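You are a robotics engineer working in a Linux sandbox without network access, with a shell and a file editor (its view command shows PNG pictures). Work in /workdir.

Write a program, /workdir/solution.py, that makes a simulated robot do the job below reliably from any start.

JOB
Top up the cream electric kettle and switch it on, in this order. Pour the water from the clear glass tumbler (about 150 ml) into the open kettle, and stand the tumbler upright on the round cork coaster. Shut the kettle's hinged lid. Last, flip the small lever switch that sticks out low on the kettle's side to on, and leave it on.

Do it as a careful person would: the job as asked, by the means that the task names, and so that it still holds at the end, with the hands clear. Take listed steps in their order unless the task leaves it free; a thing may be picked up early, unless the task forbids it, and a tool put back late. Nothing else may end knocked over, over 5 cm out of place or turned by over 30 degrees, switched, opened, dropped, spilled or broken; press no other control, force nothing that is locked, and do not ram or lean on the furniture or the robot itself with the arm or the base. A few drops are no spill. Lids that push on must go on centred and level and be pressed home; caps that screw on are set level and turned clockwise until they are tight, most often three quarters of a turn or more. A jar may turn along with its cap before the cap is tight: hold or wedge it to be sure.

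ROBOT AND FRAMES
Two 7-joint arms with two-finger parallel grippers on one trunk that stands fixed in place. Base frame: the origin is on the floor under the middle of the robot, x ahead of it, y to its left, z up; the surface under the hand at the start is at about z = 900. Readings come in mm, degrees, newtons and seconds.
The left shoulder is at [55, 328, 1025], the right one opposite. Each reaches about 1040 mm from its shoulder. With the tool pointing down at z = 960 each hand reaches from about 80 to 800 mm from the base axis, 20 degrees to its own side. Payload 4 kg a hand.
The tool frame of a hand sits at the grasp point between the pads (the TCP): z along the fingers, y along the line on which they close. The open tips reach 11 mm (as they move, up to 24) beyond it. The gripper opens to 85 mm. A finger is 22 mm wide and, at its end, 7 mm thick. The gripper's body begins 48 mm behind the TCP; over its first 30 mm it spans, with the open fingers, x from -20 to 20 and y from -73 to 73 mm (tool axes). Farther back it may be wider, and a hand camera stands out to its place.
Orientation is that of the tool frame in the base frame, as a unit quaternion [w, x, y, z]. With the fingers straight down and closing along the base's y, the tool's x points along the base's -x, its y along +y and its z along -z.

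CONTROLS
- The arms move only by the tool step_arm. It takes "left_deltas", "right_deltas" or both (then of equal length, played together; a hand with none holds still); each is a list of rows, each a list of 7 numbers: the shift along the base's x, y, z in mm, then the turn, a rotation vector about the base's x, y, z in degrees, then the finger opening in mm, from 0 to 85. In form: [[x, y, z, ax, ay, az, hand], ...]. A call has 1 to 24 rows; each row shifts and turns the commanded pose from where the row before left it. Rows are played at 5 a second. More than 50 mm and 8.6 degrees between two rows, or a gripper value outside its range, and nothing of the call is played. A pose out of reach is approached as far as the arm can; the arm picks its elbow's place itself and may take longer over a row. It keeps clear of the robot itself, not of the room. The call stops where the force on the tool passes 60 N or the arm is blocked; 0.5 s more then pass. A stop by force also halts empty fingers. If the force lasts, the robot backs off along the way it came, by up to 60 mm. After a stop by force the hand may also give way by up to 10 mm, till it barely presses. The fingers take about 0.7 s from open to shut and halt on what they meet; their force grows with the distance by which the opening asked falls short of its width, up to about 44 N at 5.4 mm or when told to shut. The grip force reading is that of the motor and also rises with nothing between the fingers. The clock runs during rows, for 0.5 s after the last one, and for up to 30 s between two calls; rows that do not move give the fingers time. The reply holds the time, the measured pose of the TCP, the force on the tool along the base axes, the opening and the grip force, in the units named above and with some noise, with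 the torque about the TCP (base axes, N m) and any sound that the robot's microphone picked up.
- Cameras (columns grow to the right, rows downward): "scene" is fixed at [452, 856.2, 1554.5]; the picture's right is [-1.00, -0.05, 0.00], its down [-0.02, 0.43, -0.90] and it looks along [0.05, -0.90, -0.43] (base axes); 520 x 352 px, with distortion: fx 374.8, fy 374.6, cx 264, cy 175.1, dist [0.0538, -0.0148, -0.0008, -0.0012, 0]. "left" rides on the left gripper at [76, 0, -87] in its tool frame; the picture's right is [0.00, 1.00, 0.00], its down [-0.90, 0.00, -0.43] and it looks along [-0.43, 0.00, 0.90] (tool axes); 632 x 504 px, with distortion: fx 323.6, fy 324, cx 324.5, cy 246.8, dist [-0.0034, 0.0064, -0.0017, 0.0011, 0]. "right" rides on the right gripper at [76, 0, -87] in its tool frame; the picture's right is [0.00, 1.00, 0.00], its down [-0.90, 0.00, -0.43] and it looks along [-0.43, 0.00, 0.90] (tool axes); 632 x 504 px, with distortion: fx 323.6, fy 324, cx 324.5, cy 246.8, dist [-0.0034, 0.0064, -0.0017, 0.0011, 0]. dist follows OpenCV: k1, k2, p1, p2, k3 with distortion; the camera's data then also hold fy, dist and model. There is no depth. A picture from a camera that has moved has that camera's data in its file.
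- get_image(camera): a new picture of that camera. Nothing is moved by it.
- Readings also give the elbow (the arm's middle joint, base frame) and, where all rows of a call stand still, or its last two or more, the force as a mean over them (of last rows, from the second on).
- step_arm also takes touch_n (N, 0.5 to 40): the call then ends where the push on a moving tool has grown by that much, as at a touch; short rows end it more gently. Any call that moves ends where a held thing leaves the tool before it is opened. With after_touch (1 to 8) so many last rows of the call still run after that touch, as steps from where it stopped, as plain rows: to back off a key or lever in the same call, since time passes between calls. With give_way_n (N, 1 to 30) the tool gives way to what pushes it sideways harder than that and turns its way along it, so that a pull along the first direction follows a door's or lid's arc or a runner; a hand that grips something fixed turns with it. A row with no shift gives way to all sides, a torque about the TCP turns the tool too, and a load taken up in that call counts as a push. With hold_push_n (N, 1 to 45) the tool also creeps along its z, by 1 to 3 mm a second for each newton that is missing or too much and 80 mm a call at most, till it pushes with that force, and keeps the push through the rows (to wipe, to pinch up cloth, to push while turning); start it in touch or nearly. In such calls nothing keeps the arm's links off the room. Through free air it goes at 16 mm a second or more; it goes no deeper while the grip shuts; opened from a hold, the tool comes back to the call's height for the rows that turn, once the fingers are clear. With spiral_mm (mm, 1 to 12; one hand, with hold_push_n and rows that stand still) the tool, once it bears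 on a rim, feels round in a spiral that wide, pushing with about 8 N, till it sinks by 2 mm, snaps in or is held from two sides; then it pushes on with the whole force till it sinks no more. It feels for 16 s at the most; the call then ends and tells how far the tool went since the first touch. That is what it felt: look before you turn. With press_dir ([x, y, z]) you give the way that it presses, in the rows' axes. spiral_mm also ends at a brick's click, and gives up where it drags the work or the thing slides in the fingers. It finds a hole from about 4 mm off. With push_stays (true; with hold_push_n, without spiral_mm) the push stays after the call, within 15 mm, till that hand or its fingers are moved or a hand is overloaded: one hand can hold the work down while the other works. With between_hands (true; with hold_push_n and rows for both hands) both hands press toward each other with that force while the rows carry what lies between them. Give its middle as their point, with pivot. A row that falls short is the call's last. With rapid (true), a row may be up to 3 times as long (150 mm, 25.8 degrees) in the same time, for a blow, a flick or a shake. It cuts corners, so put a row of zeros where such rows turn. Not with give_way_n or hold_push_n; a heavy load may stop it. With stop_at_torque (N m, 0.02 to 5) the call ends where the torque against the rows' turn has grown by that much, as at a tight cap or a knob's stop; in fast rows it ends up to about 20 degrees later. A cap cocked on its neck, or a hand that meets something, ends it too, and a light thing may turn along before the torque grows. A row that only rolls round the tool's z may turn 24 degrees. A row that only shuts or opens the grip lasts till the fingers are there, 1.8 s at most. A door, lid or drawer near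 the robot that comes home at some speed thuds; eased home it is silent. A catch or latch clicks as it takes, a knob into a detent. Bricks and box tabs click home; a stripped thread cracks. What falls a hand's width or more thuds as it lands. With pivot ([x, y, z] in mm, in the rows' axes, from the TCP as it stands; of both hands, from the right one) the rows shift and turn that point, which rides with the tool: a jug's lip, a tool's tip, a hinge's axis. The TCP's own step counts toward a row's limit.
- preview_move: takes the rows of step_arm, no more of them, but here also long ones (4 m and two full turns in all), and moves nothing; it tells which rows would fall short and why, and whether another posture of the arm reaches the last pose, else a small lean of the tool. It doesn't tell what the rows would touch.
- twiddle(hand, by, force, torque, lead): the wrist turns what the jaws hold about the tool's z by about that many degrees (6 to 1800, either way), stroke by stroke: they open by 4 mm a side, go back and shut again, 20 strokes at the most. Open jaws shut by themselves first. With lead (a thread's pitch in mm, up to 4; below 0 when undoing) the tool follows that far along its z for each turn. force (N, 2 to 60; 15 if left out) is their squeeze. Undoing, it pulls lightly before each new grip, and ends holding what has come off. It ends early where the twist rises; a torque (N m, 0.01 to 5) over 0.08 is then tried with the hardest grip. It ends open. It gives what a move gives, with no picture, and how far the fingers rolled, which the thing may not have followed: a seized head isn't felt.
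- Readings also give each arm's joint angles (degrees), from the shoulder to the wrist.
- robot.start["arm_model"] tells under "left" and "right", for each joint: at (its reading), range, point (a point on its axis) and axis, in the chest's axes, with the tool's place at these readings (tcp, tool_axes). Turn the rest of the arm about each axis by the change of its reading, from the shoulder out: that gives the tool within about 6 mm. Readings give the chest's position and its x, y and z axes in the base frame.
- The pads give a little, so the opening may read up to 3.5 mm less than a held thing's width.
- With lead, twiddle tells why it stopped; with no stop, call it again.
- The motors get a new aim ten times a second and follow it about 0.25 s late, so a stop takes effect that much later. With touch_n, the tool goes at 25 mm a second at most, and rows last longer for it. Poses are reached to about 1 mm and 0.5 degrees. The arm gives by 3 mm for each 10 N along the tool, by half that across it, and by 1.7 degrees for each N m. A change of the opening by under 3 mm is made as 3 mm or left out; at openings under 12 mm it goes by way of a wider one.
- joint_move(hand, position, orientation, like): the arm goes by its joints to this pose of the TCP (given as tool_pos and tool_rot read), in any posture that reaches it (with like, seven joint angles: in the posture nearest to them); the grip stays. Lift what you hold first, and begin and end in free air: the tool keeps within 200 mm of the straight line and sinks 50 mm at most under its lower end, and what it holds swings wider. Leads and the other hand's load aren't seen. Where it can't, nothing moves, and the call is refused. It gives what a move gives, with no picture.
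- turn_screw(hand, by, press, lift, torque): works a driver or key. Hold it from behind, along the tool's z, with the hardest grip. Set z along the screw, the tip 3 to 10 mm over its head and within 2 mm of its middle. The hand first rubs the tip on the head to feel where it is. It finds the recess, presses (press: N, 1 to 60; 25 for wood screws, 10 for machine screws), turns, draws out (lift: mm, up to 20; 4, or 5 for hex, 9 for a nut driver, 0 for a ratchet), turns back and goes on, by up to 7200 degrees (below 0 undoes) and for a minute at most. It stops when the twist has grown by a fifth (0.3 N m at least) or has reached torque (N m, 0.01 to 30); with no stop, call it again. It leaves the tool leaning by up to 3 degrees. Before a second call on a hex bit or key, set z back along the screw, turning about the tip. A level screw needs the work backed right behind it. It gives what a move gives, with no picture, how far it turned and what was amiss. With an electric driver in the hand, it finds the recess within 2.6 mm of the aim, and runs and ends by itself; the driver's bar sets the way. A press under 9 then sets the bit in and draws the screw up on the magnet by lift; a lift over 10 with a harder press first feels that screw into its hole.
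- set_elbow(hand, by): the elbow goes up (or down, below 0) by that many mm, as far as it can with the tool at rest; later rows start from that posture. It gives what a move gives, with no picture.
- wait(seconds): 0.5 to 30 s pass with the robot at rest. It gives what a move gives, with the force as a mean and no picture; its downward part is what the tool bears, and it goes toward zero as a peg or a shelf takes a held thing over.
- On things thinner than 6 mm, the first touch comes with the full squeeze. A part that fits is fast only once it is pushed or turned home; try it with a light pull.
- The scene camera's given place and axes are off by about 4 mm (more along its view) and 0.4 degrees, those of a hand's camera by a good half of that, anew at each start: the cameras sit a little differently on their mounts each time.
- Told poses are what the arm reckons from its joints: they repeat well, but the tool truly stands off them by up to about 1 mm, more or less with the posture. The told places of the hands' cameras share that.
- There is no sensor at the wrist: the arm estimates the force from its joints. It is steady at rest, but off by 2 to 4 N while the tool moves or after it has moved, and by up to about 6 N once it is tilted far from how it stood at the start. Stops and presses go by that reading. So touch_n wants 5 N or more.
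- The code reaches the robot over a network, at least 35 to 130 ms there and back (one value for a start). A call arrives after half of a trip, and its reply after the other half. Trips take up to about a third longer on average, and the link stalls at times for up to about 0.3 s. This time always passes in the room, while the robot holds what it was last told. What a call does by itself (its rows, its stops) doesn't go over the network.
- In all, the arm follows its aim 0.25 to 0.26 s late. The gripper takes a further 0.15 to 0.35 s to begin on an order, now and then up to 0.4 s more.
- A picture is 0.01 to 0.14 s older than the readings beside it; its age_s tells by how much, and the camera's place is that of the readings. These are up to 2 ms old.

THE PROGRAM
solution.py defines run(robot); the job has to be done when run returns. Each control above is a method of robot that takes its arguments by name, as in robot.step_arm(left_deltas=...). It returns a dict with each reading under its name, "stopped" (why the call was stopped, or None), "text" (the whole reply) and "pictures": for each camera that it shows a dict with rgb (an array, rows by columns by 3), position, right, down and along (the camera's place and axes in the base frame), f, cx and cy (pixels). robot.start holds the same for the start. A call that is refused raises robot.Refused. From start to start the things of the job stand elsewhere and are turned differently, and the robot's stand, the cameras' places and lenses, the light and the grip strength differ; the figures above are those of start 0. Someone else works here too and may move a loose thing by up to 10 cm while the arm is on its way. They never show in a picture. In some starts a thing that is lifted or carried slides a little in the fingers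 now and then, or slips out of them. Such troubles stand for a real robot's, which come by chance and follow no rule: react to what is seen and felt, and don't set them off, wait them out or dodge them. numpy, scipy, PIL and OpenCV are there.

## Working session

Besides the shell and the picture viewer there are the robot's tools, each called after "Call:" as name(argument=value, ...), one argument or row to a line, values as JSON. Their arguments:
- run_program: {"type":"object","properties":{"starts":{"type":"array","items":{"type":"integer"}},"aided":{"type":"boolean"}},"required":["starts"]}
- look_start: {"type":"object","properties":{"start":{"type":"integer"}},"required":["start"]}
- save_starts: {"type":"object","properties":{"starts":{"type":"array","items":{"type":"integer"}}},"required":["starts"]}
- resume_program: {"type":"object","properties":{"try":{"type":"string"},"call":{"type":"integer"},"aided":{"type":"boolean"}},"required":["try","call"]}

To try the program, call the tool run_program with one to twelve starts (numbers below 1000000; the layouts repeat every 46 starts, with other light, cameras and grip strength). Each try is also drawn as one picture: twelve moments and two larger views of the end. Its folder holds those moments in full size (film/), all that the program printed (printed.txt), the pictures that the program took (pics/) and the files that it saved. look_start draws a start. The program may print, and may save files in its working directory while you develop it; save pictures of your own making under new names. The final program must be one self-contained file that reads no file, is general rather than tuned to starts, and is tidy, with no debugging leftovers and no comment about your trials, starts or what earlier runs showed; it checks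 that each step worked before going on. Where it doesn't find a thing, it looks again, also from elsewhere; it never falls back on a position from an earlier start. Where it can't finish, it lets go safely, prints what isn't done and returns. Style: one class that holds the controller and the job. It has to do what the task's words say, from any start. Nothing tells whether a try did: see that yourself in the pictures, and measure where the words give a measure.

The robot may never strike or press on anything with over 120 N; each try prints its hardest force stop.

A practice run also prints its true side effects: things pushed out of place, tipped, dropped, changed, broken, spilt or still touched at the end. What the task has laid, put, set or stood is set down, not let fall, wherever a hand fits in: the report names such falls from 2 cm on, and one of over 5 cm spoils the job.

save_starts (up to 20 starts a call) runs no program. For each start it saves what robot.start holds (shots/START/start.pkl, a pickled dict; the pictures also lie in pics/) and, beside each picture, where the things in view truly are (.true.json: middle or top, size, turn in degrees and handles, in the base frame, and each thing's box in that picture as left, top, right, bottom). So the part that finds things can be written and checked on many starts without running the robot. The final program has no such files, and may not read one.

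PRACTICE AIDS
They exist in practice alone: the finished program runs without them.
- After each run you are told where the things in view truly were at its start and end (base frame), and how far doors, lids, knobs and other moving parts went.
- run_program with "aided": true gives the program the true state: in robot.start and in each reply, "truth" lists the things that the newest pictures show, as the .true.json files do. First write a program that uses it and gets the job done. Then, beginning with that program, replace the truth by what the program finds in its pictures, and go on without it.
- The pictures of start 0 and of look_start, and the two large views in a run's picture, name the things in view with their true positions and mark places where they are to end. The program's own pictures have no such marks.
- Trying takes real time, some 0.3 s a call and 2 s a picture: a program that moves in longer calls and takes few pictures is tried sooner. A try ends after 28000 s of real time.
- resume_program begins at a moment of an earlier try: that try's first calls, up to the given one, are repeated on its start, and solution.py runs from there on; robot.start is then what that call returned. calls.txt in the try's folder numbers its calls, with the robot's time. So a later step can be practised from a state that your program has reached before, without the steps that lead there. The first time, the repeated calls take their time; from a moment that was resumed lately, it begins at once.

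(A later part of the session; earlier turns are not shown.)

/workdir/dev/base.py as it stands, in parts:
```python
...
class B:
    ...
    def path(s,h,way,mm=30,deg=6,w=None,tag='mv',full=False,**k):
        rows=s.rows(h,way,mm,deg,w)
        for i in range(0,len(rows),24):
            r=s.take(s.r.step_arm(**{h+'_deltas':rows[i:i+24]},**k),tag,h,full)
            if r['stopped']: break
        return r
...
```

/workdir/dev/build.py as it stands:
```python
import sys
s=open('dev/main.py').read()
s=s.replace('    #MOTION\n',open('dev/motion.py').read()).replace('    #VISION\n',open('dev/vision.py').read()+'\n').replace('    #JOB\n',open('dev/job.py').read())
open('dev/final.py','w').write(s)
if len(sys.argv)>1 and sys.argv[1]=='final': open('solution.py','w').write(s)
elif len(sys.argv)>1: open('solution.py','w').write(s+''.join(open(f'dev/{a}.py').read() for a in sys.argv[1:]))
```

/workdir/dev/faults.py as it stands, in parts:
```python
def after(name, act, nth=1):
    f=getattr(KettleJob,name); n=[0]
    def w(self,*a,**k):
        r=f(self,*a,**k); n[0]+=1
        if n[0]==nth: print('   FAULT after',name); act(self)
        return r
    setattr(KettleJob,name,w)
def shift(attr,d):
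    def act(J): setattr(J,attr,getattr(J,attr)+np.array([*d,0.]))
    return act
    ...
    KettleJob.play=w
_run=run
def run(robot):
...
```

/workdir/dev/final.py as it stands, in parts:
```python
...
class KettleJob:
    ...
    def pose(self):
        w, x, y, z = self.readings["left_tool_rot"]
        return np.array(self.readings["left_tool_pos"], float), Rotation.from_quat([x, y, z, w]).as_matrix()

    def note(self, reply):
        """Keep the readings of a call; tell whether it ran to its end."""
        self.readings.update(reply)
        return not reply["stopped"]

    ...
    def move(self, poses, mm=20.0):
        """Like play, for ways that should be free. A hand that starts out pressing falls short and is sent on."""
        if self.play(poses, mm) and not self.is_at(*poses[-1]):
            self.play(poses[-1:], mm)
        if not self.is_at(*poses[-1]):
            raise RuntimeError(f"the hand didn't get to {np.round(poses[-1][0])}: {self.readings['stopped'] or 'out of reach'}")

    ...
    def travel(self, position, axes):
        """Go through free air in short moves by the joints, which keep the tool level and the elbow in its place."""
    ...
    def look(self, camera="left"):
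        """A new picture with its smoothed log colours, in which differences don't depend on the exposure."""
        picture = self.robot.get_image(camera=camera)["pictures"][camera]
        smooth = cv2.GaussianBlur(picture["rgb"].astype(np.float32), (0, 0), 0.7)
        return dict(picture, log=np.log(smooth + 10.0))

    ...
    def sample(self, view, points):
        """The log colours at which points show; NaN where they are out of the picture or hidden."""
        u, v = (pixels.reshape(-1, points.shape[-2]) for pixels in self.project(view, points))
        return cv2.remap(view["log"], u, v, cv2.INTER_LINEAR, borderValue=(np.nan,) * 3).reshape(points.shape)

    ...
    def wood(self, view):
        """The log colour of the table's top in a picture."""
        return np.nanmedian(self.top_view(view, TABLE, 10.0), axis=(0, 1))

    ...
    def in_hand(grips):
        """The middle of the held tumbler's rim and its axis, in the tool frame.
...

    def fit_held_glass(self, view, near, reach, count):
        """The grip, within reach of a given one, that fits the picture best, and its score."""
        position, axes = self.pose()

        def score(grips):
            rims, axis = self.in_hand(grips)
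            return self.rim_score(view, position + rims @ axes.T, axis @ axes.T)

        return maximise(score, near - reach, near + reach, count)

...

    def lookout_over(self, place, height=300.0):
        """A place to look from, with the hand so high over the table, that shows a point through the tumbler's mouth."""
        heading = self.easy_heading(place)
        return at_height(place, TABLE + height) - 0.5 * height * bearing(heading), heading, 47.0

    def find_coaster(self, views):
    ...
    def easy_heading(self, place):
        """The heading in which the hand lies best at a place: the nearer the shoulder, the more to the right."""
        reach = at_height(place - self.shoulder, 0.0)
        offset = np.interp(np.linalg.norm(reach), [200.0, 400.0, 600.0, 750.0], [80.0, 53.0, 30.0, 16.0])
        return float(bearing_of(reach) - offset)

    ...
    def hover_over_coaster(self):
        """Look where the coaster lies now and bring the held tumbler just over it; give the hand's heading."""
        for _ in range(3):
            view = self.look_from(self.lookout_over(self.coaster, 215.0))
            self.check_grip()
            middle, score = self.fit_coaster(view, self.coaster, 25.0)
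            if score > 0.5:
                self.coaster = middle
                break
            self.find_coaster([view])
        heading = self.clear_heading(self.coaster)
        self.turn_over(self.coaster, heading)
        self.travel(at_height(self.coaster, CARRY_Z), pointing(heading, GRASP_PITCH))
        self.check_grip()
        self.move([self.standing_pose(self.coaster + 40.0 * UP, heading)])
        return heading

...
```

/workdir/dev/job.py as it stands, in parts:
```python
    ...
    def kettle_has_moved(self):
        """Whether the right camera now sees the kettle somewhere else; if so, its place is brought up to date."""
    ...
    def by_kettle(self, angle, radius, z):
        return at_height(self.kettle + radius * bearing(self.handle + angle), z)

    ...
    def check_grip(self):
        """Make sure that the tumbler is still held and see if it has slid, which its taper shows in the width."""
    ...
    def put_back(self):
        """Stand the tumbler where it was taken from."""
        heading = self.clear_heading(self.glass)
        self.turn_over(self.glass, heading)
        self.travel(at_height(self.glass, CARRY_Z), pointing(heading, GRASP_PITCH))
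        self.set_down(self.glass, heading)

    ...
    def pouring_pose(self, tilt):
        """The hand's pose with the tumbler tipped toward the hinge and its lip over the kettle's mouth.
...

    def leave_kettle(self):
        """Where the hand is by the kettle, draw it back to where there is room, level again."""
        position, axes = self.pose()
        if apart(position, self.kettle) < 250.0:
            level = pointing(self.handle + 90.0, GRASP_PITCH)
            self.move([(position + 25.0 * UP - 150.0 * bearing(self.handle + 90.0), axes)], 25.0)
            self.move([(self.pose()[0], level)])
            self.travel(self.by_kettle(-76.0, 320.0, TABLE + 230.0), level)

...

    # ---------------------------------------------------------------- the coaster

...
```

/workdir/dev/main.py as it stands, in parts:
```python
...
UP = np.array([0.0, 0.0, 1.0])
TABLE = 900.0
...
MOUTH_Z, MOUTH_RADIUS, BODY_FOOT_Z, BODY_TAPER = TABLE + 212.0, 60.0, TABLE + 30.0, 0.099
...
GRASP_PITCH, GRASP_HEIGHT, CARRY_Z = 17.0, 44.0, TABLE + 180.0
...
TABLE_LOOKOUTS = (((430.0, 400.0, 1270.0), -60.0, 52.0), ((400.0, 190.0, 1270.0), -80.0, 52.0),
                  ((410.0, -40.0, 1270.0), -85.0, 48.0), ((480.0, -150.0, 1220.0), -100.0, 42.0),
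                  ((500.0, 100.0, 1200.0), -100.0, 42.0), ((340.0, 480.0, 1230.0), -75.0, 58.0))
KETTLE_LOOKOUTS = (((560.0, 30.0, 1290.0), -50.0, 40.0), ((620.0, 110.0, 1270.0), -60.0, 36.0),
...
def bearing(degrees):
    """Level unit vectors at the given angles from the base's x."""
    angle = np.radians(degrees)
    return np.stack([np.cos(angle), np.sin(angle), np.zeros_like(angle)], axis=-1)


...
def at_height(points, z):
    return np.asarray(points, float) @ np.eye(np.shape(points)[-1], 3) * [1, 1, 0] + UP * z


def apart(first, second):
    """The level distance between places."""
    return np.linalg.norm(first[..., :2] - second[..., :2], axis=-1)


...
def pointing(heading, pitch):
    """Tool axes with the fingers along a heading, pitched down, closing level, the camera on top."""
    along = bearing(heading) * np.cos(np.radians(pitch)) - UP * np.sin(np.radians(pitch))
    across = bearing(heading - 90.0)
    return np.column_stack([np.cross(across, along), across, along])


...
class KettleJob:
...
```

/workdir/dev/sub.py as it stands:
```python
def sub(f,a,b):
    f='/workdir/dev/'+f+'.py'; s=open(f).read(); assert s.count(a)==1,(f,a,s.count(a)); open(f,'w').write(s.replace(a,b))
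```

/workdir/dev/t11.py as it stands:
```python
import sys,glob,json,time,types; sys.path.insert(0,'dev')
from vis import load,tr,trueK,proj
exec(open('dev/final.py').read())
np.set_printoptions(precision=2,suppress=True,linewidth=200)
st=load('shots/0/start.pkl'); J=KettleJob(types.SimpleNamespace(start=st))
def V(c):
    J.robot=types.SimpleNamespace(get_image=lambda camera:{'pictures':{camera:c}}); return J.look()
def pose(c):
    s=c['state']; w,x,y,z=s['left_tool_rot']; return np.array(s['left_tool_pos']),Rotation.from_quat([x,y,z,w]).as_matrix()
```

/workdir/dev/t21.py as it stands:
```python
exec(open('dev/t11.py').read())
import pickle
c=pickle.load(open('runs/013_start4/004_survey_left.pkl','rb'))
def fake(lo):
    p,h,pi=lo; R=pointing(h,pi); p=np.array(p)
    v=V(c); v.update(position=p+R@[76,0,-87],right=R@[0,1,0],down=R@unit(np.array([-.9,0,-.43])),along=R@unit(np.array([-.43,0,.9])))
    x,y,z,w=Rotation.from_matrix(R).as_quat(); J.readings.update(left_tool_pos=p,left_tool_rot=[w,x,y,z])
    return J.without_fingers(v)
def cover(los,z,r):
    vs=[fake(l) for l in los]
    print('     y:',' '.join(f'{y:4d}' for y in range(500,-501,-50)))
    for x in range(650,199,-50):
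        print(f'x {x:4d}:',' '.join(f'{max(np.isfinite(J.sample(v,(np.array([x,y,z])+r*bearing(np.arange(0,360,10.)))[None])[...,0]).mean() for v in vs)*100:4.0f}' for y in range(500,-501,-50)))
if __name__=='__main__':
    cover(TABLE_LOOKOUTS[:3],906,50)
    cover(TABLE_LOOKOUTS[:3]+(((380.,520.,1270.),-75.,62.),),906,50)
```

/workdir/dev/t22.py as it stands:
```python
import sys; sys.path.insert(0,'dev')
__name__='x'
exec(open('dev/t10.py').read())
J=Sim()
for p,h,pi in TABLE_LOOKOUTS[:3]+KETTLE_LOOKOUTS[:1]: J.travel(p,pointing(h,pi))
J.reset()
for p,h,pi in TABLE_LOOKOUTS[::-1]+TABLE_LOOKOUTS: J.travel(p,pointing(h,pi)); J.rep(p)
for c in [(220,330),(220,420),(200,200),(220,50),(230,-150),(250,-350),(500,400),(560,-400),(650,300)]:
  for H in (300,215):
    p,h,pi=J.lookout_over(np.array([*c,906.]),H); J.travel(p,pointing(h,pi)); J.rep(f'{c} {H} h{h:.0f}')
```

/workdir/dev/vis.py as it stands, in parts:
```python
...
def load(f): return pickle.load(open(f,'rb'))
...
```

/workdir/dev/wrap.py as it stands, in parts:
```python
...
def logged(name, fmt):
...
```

```bash
cd /workdir; python3 - <<'E'
import sys; sys.path.insert(0,'dev')
from sub import sub
sub('main','((340.0, 480.0, 1230.0), -75.0, 58.0)','((330.0, 500.0, 1140.0), -65.0, 50.0)')
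sub('job','''    def lookout_over(self, place, height=300.0):
        """A place to look from, with the hand so high over the table, that shows a point through the tumbler's mouth."""
        heading = self.easy_heading(place)
        return at_height(place, TABLE + height) - 0.5 * height * bearing(heading), heading, 47.0
''','''    def lookout_over(self, place):
        """A lookout that shows a place from close by, through the tumbler's mouth if that is held."""
        heading = self.easy_heading(place)
        return at_height(place, CARRY_Z + 30.0) - 110.0 * bearing(heading), heading, 47.0
''')
sub('job','self.lookout_over(self.coaster, 215.0)','self.lookout_over(self.coaster)')
s=open('dev/t22.py').read()
s=s.replace("for H in (300,215):","for H in (0,):").replace(",906.]),H)",",906.]))").replace("(220,330),(220,420),(200,200)","(230,330),(230,450),(230,200),(330,450)").replace("TABLE_LOOKOUTS[::-1]+TABLE_LOOKOUTS","TABLE_LOOKOUTS[::-1][:2]+TABLE_LOOKOUTS[-1:]")
open('dev/t22.py','w').write(s)
E
python3 dev/build.py; python3 dev/t22.py; python3 - <<'E' | tail -5
__name__='x'
exec(open('dev/t21.py').read())
cover(TABLE_LOOKOUTS,906,50)
E
```

```text
(330.0, 500.0, 1140.0) tilt 1 dev 10 elz 1436 ely 334 b0 66 b1 105 q5 147 q7 118 q4 96 err 0 jump 24 [ -51.   12.   14.   89.  147. -105.  -51.]
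(500.0, 100.0, 1200.0) tilt 0 dev 10 elz 1411 ely 375 b0 99 b1 102 q5 141 q7 80 q4 92 err 0 jump 23 [   9.   23.   14.   68.  128. -100.  -80.]
(330.0, 500.0, 1140.0) tilt 0 dev 10 elz 1436 ely 375 b0 99 b1 105 q5 147 q7 71 q4 92 err 0 jump 23 [ -51.   12.   14.   89.  147. -105.  -51.]
(230, 330) 0 h-79 tilt 1 dev 5 elz 1444 ely 373 b0 108 b1 108 q5 159 q7 28 q4 105 err 0 jump 23 [ -58.    5.   14.  105.  159. -108.  -28.]
(230, 450) 0 h-43 tilt 0 dev 2 elz 1442 ely 378 b0 107 b1 108 q5 158 q7 33 q4 105 err 0 jump 16 [ -88.    7.   14.  103.  155. -107.  -33.]
(230, 200) 0 h-114 tilt 0 dev 6 elz 1443 ely 350 b0 106 b1 107 q5 158 q7 35 q4 109 err 0 jump 26 [ -16.    6.   14.  104.  154. -106.  -35.]
(330, 450) 0 h-43 tilt 0 dev 3 elz 1443 ely 364 b0 99 b1 105 q5 154 q7 48 q4 106 err 0 jump 22 [-71.   6.  15. 104. 146. -99. -48.]
(220, 50) 0 h-123 tilt 0 dev 7 elz 1444 ely 325 b0 96 b1 101 q5 150 q7 53 q4 113 err 0 jump 26 [ 15.   5.  15. 105. 143. -96. -53.]
(230, -150) 0 h-110 tilt 1 dev 4 elz 1444 ely 320 b0 69 b1 83 q5 137 q7 83 q4 107 err 0 jump 16 [ 46.   5.  15. 105. 133. -69. -83.]
(250, -350) 0 h-94 tilt 1 dev 5 elz 1428 ely 243 b0 44 b1 54 q5 137 q7 120 q4 100 err 0 jump 20 [  71.   16.   15.   91.  137.  -44. -120.]
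(500, 400) 0 h-38 tilt 1 dev 10 elz 1429 ely 312 b0 39 b1 79 q5 143 q7 120 q4 123 err 0 jump 34 [-41.   4.  15. 106. 135. -79. -73.]
(560, -400) 0 h-71 tilt 1 dev 10 elz 1348 ely 254 b0 40 b1 64 q5 145 q7 141 q4 115 err 0 jump 32 [  53.   40.   15.   53.  145.  -52. -141.]
(650, 300) 0 h-33 tilt 0 dev 7 elz 1404 ely 271 b0 40 b1 56 q5 143 q7 134 q4 105 err 0 jump 25 [-11.   8.  15. 102. 132. -56. -98.]
x  400:   92  100  100  100  100  100  100  100  100  100  100  100  100  100  100  100  100  100  100  100  100
x  350:  100  100  100  100  100  100  100  100  100  100  100  100  100  100  100  100  100  100  100  100  100
x  300:  100  100  100  100  100  100  100  100  100  100  100  100  100  100  100  100  100  100  100  100  100
x  250:   47   61   72   89  100  100  100  100  100  100  100  100  100  100  100  100  100  100  100  100  100
x  200:   22   28   56   81  100  100  100  100  100  100  100  100  100  100  100  100  100  100  100  100  100
```

```bash
cd /workdir; cat >> dev/faults.py <<'E'
def drop_in_travel(nth):
    f=KettleJob.check_grip; n=[0]
    def w(self):
        n[0]+=1
        if n[0]==nth:
            print('   FAULT drop'); self.note(self.robot.step_arm(left_deltas=[[0,0,0,0,0,0,85.]]*5+[[0,0,0,0,0,0,0.]]*5))
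        return f(self)
    KettleJob.check_grip=w
E
cat > dev/f1.py <<'E'
FAULTS={
 (420,-119): lambda:(after('survey',shift('glass',(60,-75))),after('pour',shift('coaster',(70,-70)))),  # 4
 (421,-140): lambda:(after('survey',shift('glass',(-20,95))),after('pour',shift('coaster',(-25,-95))),after('find_kettle',shift('kettle',(-45,55)),2)),  # 30
 (354,-139): lambda:(after('pour',shift('coaster',(98,0))),after('find_kettle',shift('kettle',(-25,25)),3)),  # 32
 (348,-105): lambda:(drop_in_travel(7),),  # 28
}
E
python3 dev/build.py wrap faults f1; sed -i 's/^_run=run$/_run=run/' dev/faults.py
```

```text
(no output)
```

Call:
run_program(
  starts=[4,30,32,28],
  aided=true,
)

```text
start 4: the program ran to its end; ended at 206 s after 108 calls; force stops 0; side effects: none; picture: runs/014_start4/film.png
truly, at the start (base frame, mm): tumbler middle [420.0, -119.0, 946.0], turned 10.0 degrees; electric kettle middle [746.0, -140.0, 1014.0], turned -140.0 degrees; coaster top [290.0, 315.0, 906.0], turned -164.0 degrees; kettle lid middle [729.0, -155.0, 1172.0], turned to 82.0 degrees (shut 0.0, open 82.0); kettle switch middle [665.0, -82.0, 938.0], turned to 0.0 degrees (shut 0.0, open 14.0); coaster middle [290.0, 315.0, 903.0], turned -164.0 degrees; sponge middle [570.0, 335.0, 916.0]; teacup middle [575.0, 200.0, 931.0], turned -70.0 degrees; blue cloth middle [614.0, -339.0, 901.0], its own corners [[509.0, -255.0, 902.0], [526.0, -442.0, 902.0], [714.0, -416.0, 901.0], [693.0, -232.0, 902.0]], 95% lying open; teacup middle [570.0, 70.0, 931.0], turned -120.0 degrees; creased tissue middle [667.0, 496.0, 902.0], its own corners [[617.0, 549.0, 903.0], [626.0, 437.0, 900.0], [718.0, 443.0, 902.0], [711.0, 554.0, 902.0]], 100% lying open; dip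 dish middle [705.0, 220.0, 915.0], turned -90.0 degrees; teaspoon middle [720.0, 330.0, 907.0], turned -20.0 degrees
truly, at the end (base frame, mm): tumbler middle [292.0, 311.0, 952.0], turned 15.0 degrees; electric kettle middle [746.0, -140.0, 1014.0], turned -140.0 degrees; coaster top [290.0, 315.0, 906.0], turned -164.0 degrees; kettle lid middle [768.0, -123.0, 1115.0], turned to -0.0 degrees (shut 0.0, open 82.0); kettle switch middle [667.0, -82.0, 928.0], turned to 14.0 degrees (shut 0.0, open 14.0); teacup middle [570.0, 70.0, 931.0], turned -120.0 degrees; teacup middle [575.0, 200.0, 931.0], turned -70.0 degrees; dip dish middle [705.0, 220.0, 915.0], turned -90.0 degrees
truly, parts that move: kettle lid turns from 0 (shut) to 82 (open) degrees: 82 at the start, -0 to 82 on the way, -0 at the end; kettle switch turns from 0 (shut) to 14 (open) degrees: 0 at the start, 0 to 14 on the way, 14 at the end; kitchen scale tare button slides from 0 (shut) to 2 (open) mm: -0 at the start, -0 to -0 on the way, -0 at the end

start 30: the program ran to its end; ended at 209 s after 110 calls; force stops 0; side effects: none; picture: runs/014_start30/film.png
truly, at the start (base frame, mm): tumbler middle [421.0, -140.0, 946.0], turned 56.0 degrees; electric kettle middle [796.0, -140.0, 1014.0], turned -140.0 degrees; coaster top [346.0, 298.0, 906.0], turned -73.0 degrees; kettle lid middle [779.0, -155.0, 1172.0], turned to 82.0 degrees (shut 0.0, open 82.0); kettle switch middle [715.0, -82.0, 938.0], turned to 0.0 degrees (shut 0.0, open 14.0); coaster middle [346.0, 298.0, 903.0], turned -73.0 degrees; sponge middle [620.0, 335.0, 916.0]; teacup middle [625.0, 200.0, 931.0], turned -70.0 degrees; blue cloth middle [664.0, -339.0, 901.0], its own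 corners [[559.0, -255.0, 902.0], [576.0, -442.0, 902.0], [764.0, -416.0, 901.0], [743.0, -232.0, 902.0]], 95% lying open; teacup middle [620.0, 70.0, 931.0], turned -120.0 degrees; creased tissue middle [717.0, 496.0, 902.0], its own corners [[667.0, 549.0, 903.0], [676.0, 437.0, 900.0], [768.0, 443.0, 902.0], [761.0, 554.0, 902.0]], 100% lying open
truly, at the end (base frame, mm): tumbler middle [344.0, 291.0, 952.0], turned 53.0 degrees; electric kettle middle [796.0, -140.0, 1014.0], turned -140.0 degrees; coaster top [346.0, 298.0, 906.0], turned -73.0 degrees; kettle lid middle [818.0, -123.0, 1115.0], turned to -0.0 degrees (shut 0.0, open 82.0); kettle switch middle [717.0, -82.0, 928.0], turned to 14.0 degrees (shut 0.0, open 14.0); teacup middle [620.0, 70.0, 931.0], turned -120.0 degrees; teacup middle [625.0, 200.0, 931.0], turned -70.0 degrees
truly, parts that move: kettle lid turns from 0 (shut) to 82 (open) degrees: 82 at the start, -0 to 82 on the way, -0 at the end; kettle switch turns from 0 (shut) to 14 (open) degrees: 0 at the start, 0 to 14 on the way, 14 at the end; kitchen scale tare button slides from 0 (shut) to 2 (open) mm: -0 at the start, -0 to -0 on the way, -0 at the end

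start 32: the program ran to its end; ended at 209 s after 108 calls; force stops 0; side effects: none; picture: runs/014_start32/film.png
truly, at the start (base frame, mm): tumbler middle [354.0, -139.0, 946.0], turned -106.0 degrees; electric kettle middle [746.0, -140.0, 1014.0], turned -140.0 degrees; coaster top [288.0, 281.0, 906.0], turned -60.0 degrees; kettle lid middle [729.0, -155.0, 1172.0], turned to 82.0 degrees (shut 0.0, open 82.0); kettle switch middle [665.0, -82.0, 938.0], turned to 0.0 degrees (shut 0.0, open 14.0); coaster middle [288.0, 281.0, 903.0], turned -60.0 degrees; sponge middle [570.0, 335.0, 916.0]; teacup middle [575.0, 200.0, 931.0], turned -70.0 degrees; blue cloth middle [614.0, -339.0, 901.0], its own corners [[509.0, -255.0, 902.0], [526.0, -442.0, 902.0], [714.0, -416.0, 901.0], [693.0, -232.0, 902.0]], 95% lying open; teacup middle [570.0, 70.0, 931.0], turned -120.0 degrees; creased tissue middle [667.0, 496.0, 902.0], its own corners [[617.0, 549.0, 903.0], [626.0, 437.0, 900.0], [718.0, 443.0, 902.0], [711.0, 554.0, 902.0]], 100% lying open; dip dish middle [705.0, 220.0, 915.0], turned -90.0 degrees; teaspoon middle [720.0, 330.0, 907.0], turned -20.0 degrees
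truly, at the end (base frame, mm): tumbler middle [286.0, 279.0, 952.0], turned -100.0 degrees; electric kettle middle [746.0, -140.0, 1014.0], turned -140.0 degrees; coaster top [288.0, 281.0, 906.0], turned -60.0 degrees; kettle lid middle [768.0, -123.0, 1115.0], turned to -0.0 degrees (shut 0.0, open 82.0); kettle switch middle [667.0, -82.0, 928.0], turned to 14.0 degrees (shut 0.0, open 14.0); teacup middle [570.0, 70.0, 931.0], turned -120.0 degrees; teacup middle [575.0, 200.0, 931.0], turned -70.0 degrees
truly, parts that move: kettle lid turns from 0 (shut) to 82 (open) degrees: 82 at the start, -0 to 82 on the way, -0 at the end; kettle switch turns from 0 (shut) to 14 (open) degrees: 0 at the start, 0 to 14 on the way, 14 at the end; kitchen scale tare button slides from 0 (shut) to 2 (open) mm: -0 at the start, -0 to -0 on the way, -0 at the end

start 28: the program ran to its end; ended at 204 s after 79 calls; force stops 0; side effects: glass tipped; glass was dropped, not set down; picture: runs/014_start28/film.png
truly, at the start (base frame, mm): tumbler middle [348.0, -105.0, 946.0], turned -175.0 degrees; electric kettle middle [746.0, -140.0, 1014.0], turned -140.0 degrees; coaster top [288.0, 37.0, 906.0], turned -172.0 degrees; kettle lid middle [729.0, -155.0, 1172.0], turned to 82.0 degrees (shut 0.0, open 82.0); kettle switch middle [665.0, -82.0, 938.0], turned to 0.0 degrees (shut 0.0, open 14.0); sponge middle [570.0, 335.0, 916.0]; teacup middle [575.0, 200.0, 931.0], turned -70.0 degrees; blue cloth middle [614.0, -339.0, 901.0], its own corners [[509.0, -255.0, 902.0], [526.0, -442.0, 902.0], [714.0, -416.0, 901.0], [693.0, -232.0, 902.0]], 95% lying open; teacup middle [570.0, 70.0, 931.0], turned -120.0 degrees; coaster middle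 [288.0, 37.0, 903.0], turned -172.0 degrees; creased tissue middle [667.0, 496.0, 902.0], its own corners [[617.0, 549.0, 903.0], [626.0, 437.0, 900.0], [718.0, 443.0, 902.0], [711.0, 554.0, 902.0]], 100% lying open; dip dish middle [705.0, 220.0, 915.0], turned -90.0 degrees; teaspoon middle [720.0, 330.0, 907.0], turned -20.0 degrees
truly, at the end (base frame, mm): tumbler middle [366.0, 276.0, 938.0], turned 164.0 degrees; electric kettle middle [746.0, -140.0, 1014.0], turned -140.0 degrees; coaster top [288.0, 37.0, 906.0], turned -172.0 degrees; kettle lid middle [730.0, -155.0, 1172.0], turned to 81.9 degrees (shut 0.0, open 82.0); kettle switch middle [665.0, -82.0, 938.0], turned to 0.0 degrees (shut 0.0, open 14.0); teacup middle [570.0, 70.0, 931.0], turned -120.0 degrees; teacup middle [575.0, 200.0, 931.0], turned -70.0 degrees; dip dish middle [705.0, 220.0, 915.0], turned -90.0 degrees
truly, parts that move: kettle lid turns from 0 (shut) to 82 (open) degrees: 82 at the start, 81.9 to 82 on the way, 81.9 at the end; kettle switch turns from 0 (shut) to 14 (open) degrees: 0 at the start, 0 to 0 on the way, 0 at the end; kitchen scale tare button slides from 0 (shut) to 2 (open) mm: -0 at the start, -0 to -0 on the way, -0 at the end
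```

```bash
cd /workdir; python3 dev/rep.py 014
```

```text
== runs/014_start4 done 4 ['cpu 37']
       FAULT after survey
       FAULT after pour
  rate [1 -2] 0.45 [0 -1] 0.45 [2 -1] 0.19 [2 -1] 0.30 | glass [50 -63] 0.13 [2 0] 0.83 [2 -0] 0.84 [1 -0] 0.82 [2 -1] 0.79 [3 1] 0.76
  coaster [3 -1] 0.53 [3 -4] 0.75 [469 -450] 0.00 [365 -498] 0.15 [5 -3] 0.47 [2 -3] 0.77 | [48 -49] 0.02 [2 -3] 0.78 [2 -1] 0.89 | head -74 -> -74 -83 -> -83 -79 -> -79
  kettle [4 -1] 0.2 0.70 0.52 [2 -3] 113.5 0.79 0.36 | held min 0.72 grips [48 1 0 0] | bend 22.0 111.0 q5 152.0 q7 152.0 elbow 1281 lamp ['True']
== runs/014_start28 done 1 ['cpu 73']
       FAULT drop
    #54 step_ t122 p[ 324.  138. 1110.] q[ 11.   4.  14. 106. 139. -88. -62.] F[ 0. -1. -1.] w0.0 e1444  thud
       !!MOVED tumbler [ 324.  134. 1105.]->[366. 276. 938.] tilt 87
    Stopped, as the tumbler isn't found standing on the table. Not done: stand the tumbler on the coaster; shut the lid; switch the kettle on
  rate [4 -4] 1.41 [206 -196] 0.08 | glass [2 -2] 0.90 [2 -2] 0.95 [1 -1] 0.87 [1 -1] 0.85
  coaster [6 -2] 0.92 [5 -4] 0.92 [ 6 -225] 0.17 [370 -221] 0.17 |  | head -94 -> -94
  kettle [6 -1] 0.6 0.81 0.68 [-2 1] 112.0 0.76 0.38 | held min 0.82 grips [47 0 0 0] | bend 22.0 108.0 q5 149.0 q7 140.0 elbow 1282 lamp []
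== runs/014_start30 done 4 ['cpu 33']
       FAULT after survey
       FAULT after pour
       FAULT after find_kettle
  rate [-5 0] 0.74 [-5 -0] 0.74 [-4 0] 0.48 | glass [-36 83] 0.08 [-4 1] 0.90 [-4 1] 0.87 [-4 1] 0.89 [-5 1] 0.86 [-2 -2] 0.84
  coaster [-5 -3] 0.43 [-1 -0] 0.88 [ -9 -373] 0.14 [-18 -568] 0.21 [-4 -1] 0.37 [-3 -2] 0.75 | [-15 -72] 0.09 [-3 -2] 0.74 [-2 -0] 0.92 | head -90 -> -90 -85 -> -85 -76 -> -76
  kettle [-2 -4] -0.3 0.74 0.52 [-0 1] 116.8 0.76 0.33 | held min 0.38 grips [47 0 0 0] | bend 27.0 108.0 q5 148.0 q7 146.0 elbow 1242 lamp ['True']
== runs/014_start32 done 4 ['cpu 30']
       FAULT after pour
       FAULT after find_kettle
  rate [-3 5] 1.21 [-3 5] 1.20 | glass [-2 3] 0.85 [-1 3] 0.80 [-2 3] 0.71 [-2 3] 0.67 [-2 -1] 0.82
  coaster [-5 -0] 0.76 [-4 2] 0.87 [460 -407] 0.00 [357 -458] 0.18 [1 1] 0.48 [-3 -0] 0.78 | [103 -17] 0.11 [-3 -1] 0.77 [-3 0] 0.93 | head -95 -> -95 -89 -> -89
  kettle [-5 4] 0.9 0.81 0.63 [3 2] 112.9 0.77 0.38 | held min 0.78 grips [48 1 0 0] | bend 22.0 112.0 q5 153.0 q7 153.0 elbow 1284 lamp ['False', 'True']
```

```bash
cd /workdir; python3 - <<'E'
import glob,pickle,cv2,numpy as np
ims=[]
for d in ['runs/011_start19','runs/011_start25','runs/010_start7','runs/010_start4']:
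    f=sorted(glob.glob(d+'/*check_grip*.pkl')); row=[]
    for k in (0,5,-2):
        c=pickle.load(open(f[k],'rb')); im=c['rgb'][100:,120:530,::-1]; row.append(cv2.resize((255*(im/255.)**.7).astype(np.uint8),None,fx=.75,fy=.75,interpolation=cv2.INTER_AREA))
        if d.endswith('19'): print([t for t in c['truth'] if t['name']=='tumbler'])
    ims.append(np.vstack(row))
cv2.imwrite('dev/m1.png',np.hstack(ims))
E
```

```text
[{'name': 'tumbler', 'centre': [512.0, 63.0, 1132.0], 'size': [80.0, 78.0, 92.0], 'yaw': -76.0, 'tilt': 0, 'foot_top_z': [1086.0, 1179.0]}]
[{'name': 'tumbler', 'centre': [808.0, -106.0, 1211.0], 'size': [80.0, 78.0, 92.0], 'yaw': -61.0, 'tilt': 117, 'foot_top_z': [1144.0, 1279.0]}]
[{'name': 'tumbler', 'centre': [364.0, 296.0, 1087.0], 'size': [80.0, 78.0, 92.0], 'yaw': -96.0, 'tilt': 2, 'foot_top_z': [1040.0, 1135.0]}]
```

View /workdir/dev/m1.png

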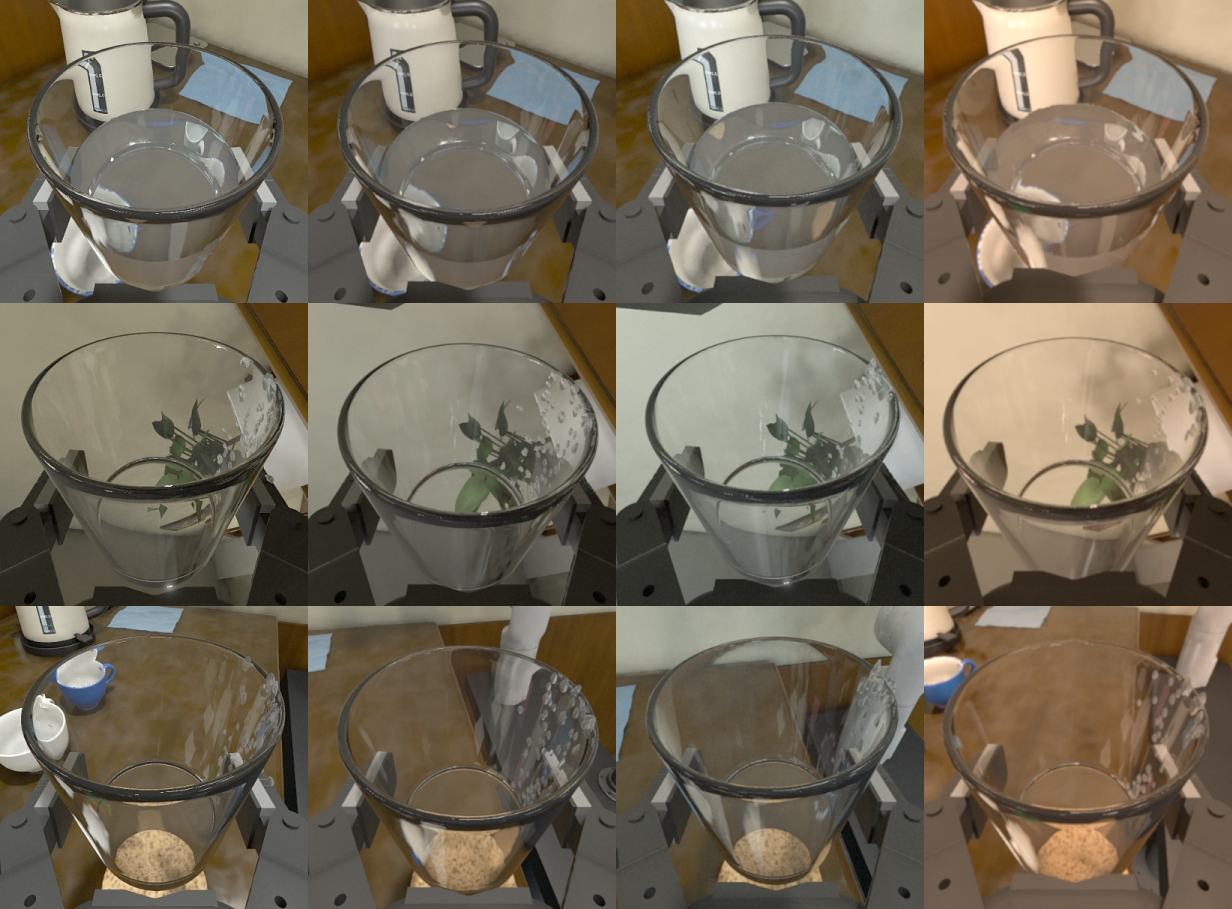

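```bash
cd /workdir; python3 - <<'E'
import sys; sys.path.insert(0,'dev')
from sub import sub
s=open('dev/job.py').read()
a=s.index('    def leave_kettle(self):'); b=s.index('    # ---------------------------------------------------------------- the coaster')
s=s[:a]+'''    def waiting_pose(self):
        """The hand's pose in free air on its way to and from the kettle."""
        return self.by_kettle(-76.0, 320.0, TABLE + 230.0), pointing(self.handle + 90.0, GRASP_PITCH)

    def leave_kettle(self):
        """Where the hand is by the kettle, draw it back to where there is room, level again."""
        position, axes = self.pose()
        if apart(position, self.kettle) < 190.0:
            clear = position + 25.0 * UP - 150.0 * bearing(self.handle + 90.0)
            self.move([(clear, axes), (clear, self.waiting_pose()[1])], 25.0)
            self.travel(*self.waiting_pose())

    def carry_to_kettle(self):
        """Bring the tumbler up to the kettle; stop and tell if it has slid too far in the fingers to pour from."""
        position, level = self.waiting_pose()
        beside = self.pouring_pose(0.0)[0] + 20.0 * UP - 150.0 * bearing(self.handle + 90.0)
        for station in (None, position, beside):
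            if station is not None:
                self.travel(station, level)
            self.check_grip()
            above, ahead, _, lean = self.grip
            if not (14.0 < above < 66.0 and abs(ahead) < 13.0 and abs(lean) < 15.0):
                return False
        return True

    def pour(self):
        """Empty the held tumbler into the kettle; tell whether it was upended over the mouth and is seen to be empty."""
        if not self.carry_to_kettle():
            self.leave_kettle()
            self.put_back()
            return False
        self.kettle_has_moved()
        self.move([self.pouring_pose(0.0)])
        if self.kettle_has_moved():
            self.move([self.pouring_pose(0.0)])
        for tilts in (np.arange(5.0, 41.0, 5.0), np.arange(42.0, 81.0, 2.0), np.arange(83.0, 119.0, 2.9)):
            self.check_grip()
            self.move([self.pouring_pose(tilt) for tilt in tilts], 8.0)
        self.note(self.robot.wait(seconds=2.0))
        self.check_grip()
        rim, axis = self.held_glass()
        upended = axis[2] < -0.2 and apart(rim, self.kettle) < MOUTH_RADIUS
        self.move([self.pouring_pose(tilt) for tilt in np.arange(112.0, -1.0, -7.0)], 30.0)
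        self.leave_kettle()
        self.check_grip()
        return upended and not self.water_shows(self.look())

'''+s[b:]
open('dev/job.py','w').write(s)
sub('vision','''    def fit_held_glass(self''','''    def held_glass(self):
        """The middle of the held tumbler's rim and its axis, in the base frame."""
        position, axes = self.pose()
        rim, axis = self.in_hand(self.grip)
        return position + axes @ rim, axes @ axis

    def water_shows(self, view):
        """Whether the table looks grey through the held tumbler's mouth, as it does under water."""
        rim, axis = self.held_glass()
        disc = rim - 35.0 * axis + np.arange(3.0, 20.0, 3.0)[:, None, None] * bearing(np.arange(0.0, 360.0, 15.0))
        red, _, blue = np.moveaxis(self.sample(view, disc) - self.wood(view), -1, 0)
        self.dbg = np.nanpercentile(blue - red, [10, 25, 50])
        return False

    def fit_held_glass(self''')
E
cat >> dev/wrap.py <<'E'
logged('water_shows',lambda J,r,a:f"{r}")
E
python3 dev/build.py wrap; sed -i 's/^ *self.dbg = np.nanp.*//' /dev/null; grep -n "truth" dev/wrap.py | head
```

```text
7:        s.r=r; s.start=r.start; s.Refused=r.Refused; s.n=0; s.truth=r.start.get('truth'); s.last={}; s.state=dict(r.start)
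9:        for t in s.truth or []:
17:            if r.get('truth'): s.truth=r['truth']
19:                c=k['camera']; p=dict(r['pictures'][c]); p['state']={a:b for a,b in s.state.items() if a not in('pictures','arm_model','truth')}; p['truth']=s.truthsed: couldn't edit /dev/null: not a regular file
```

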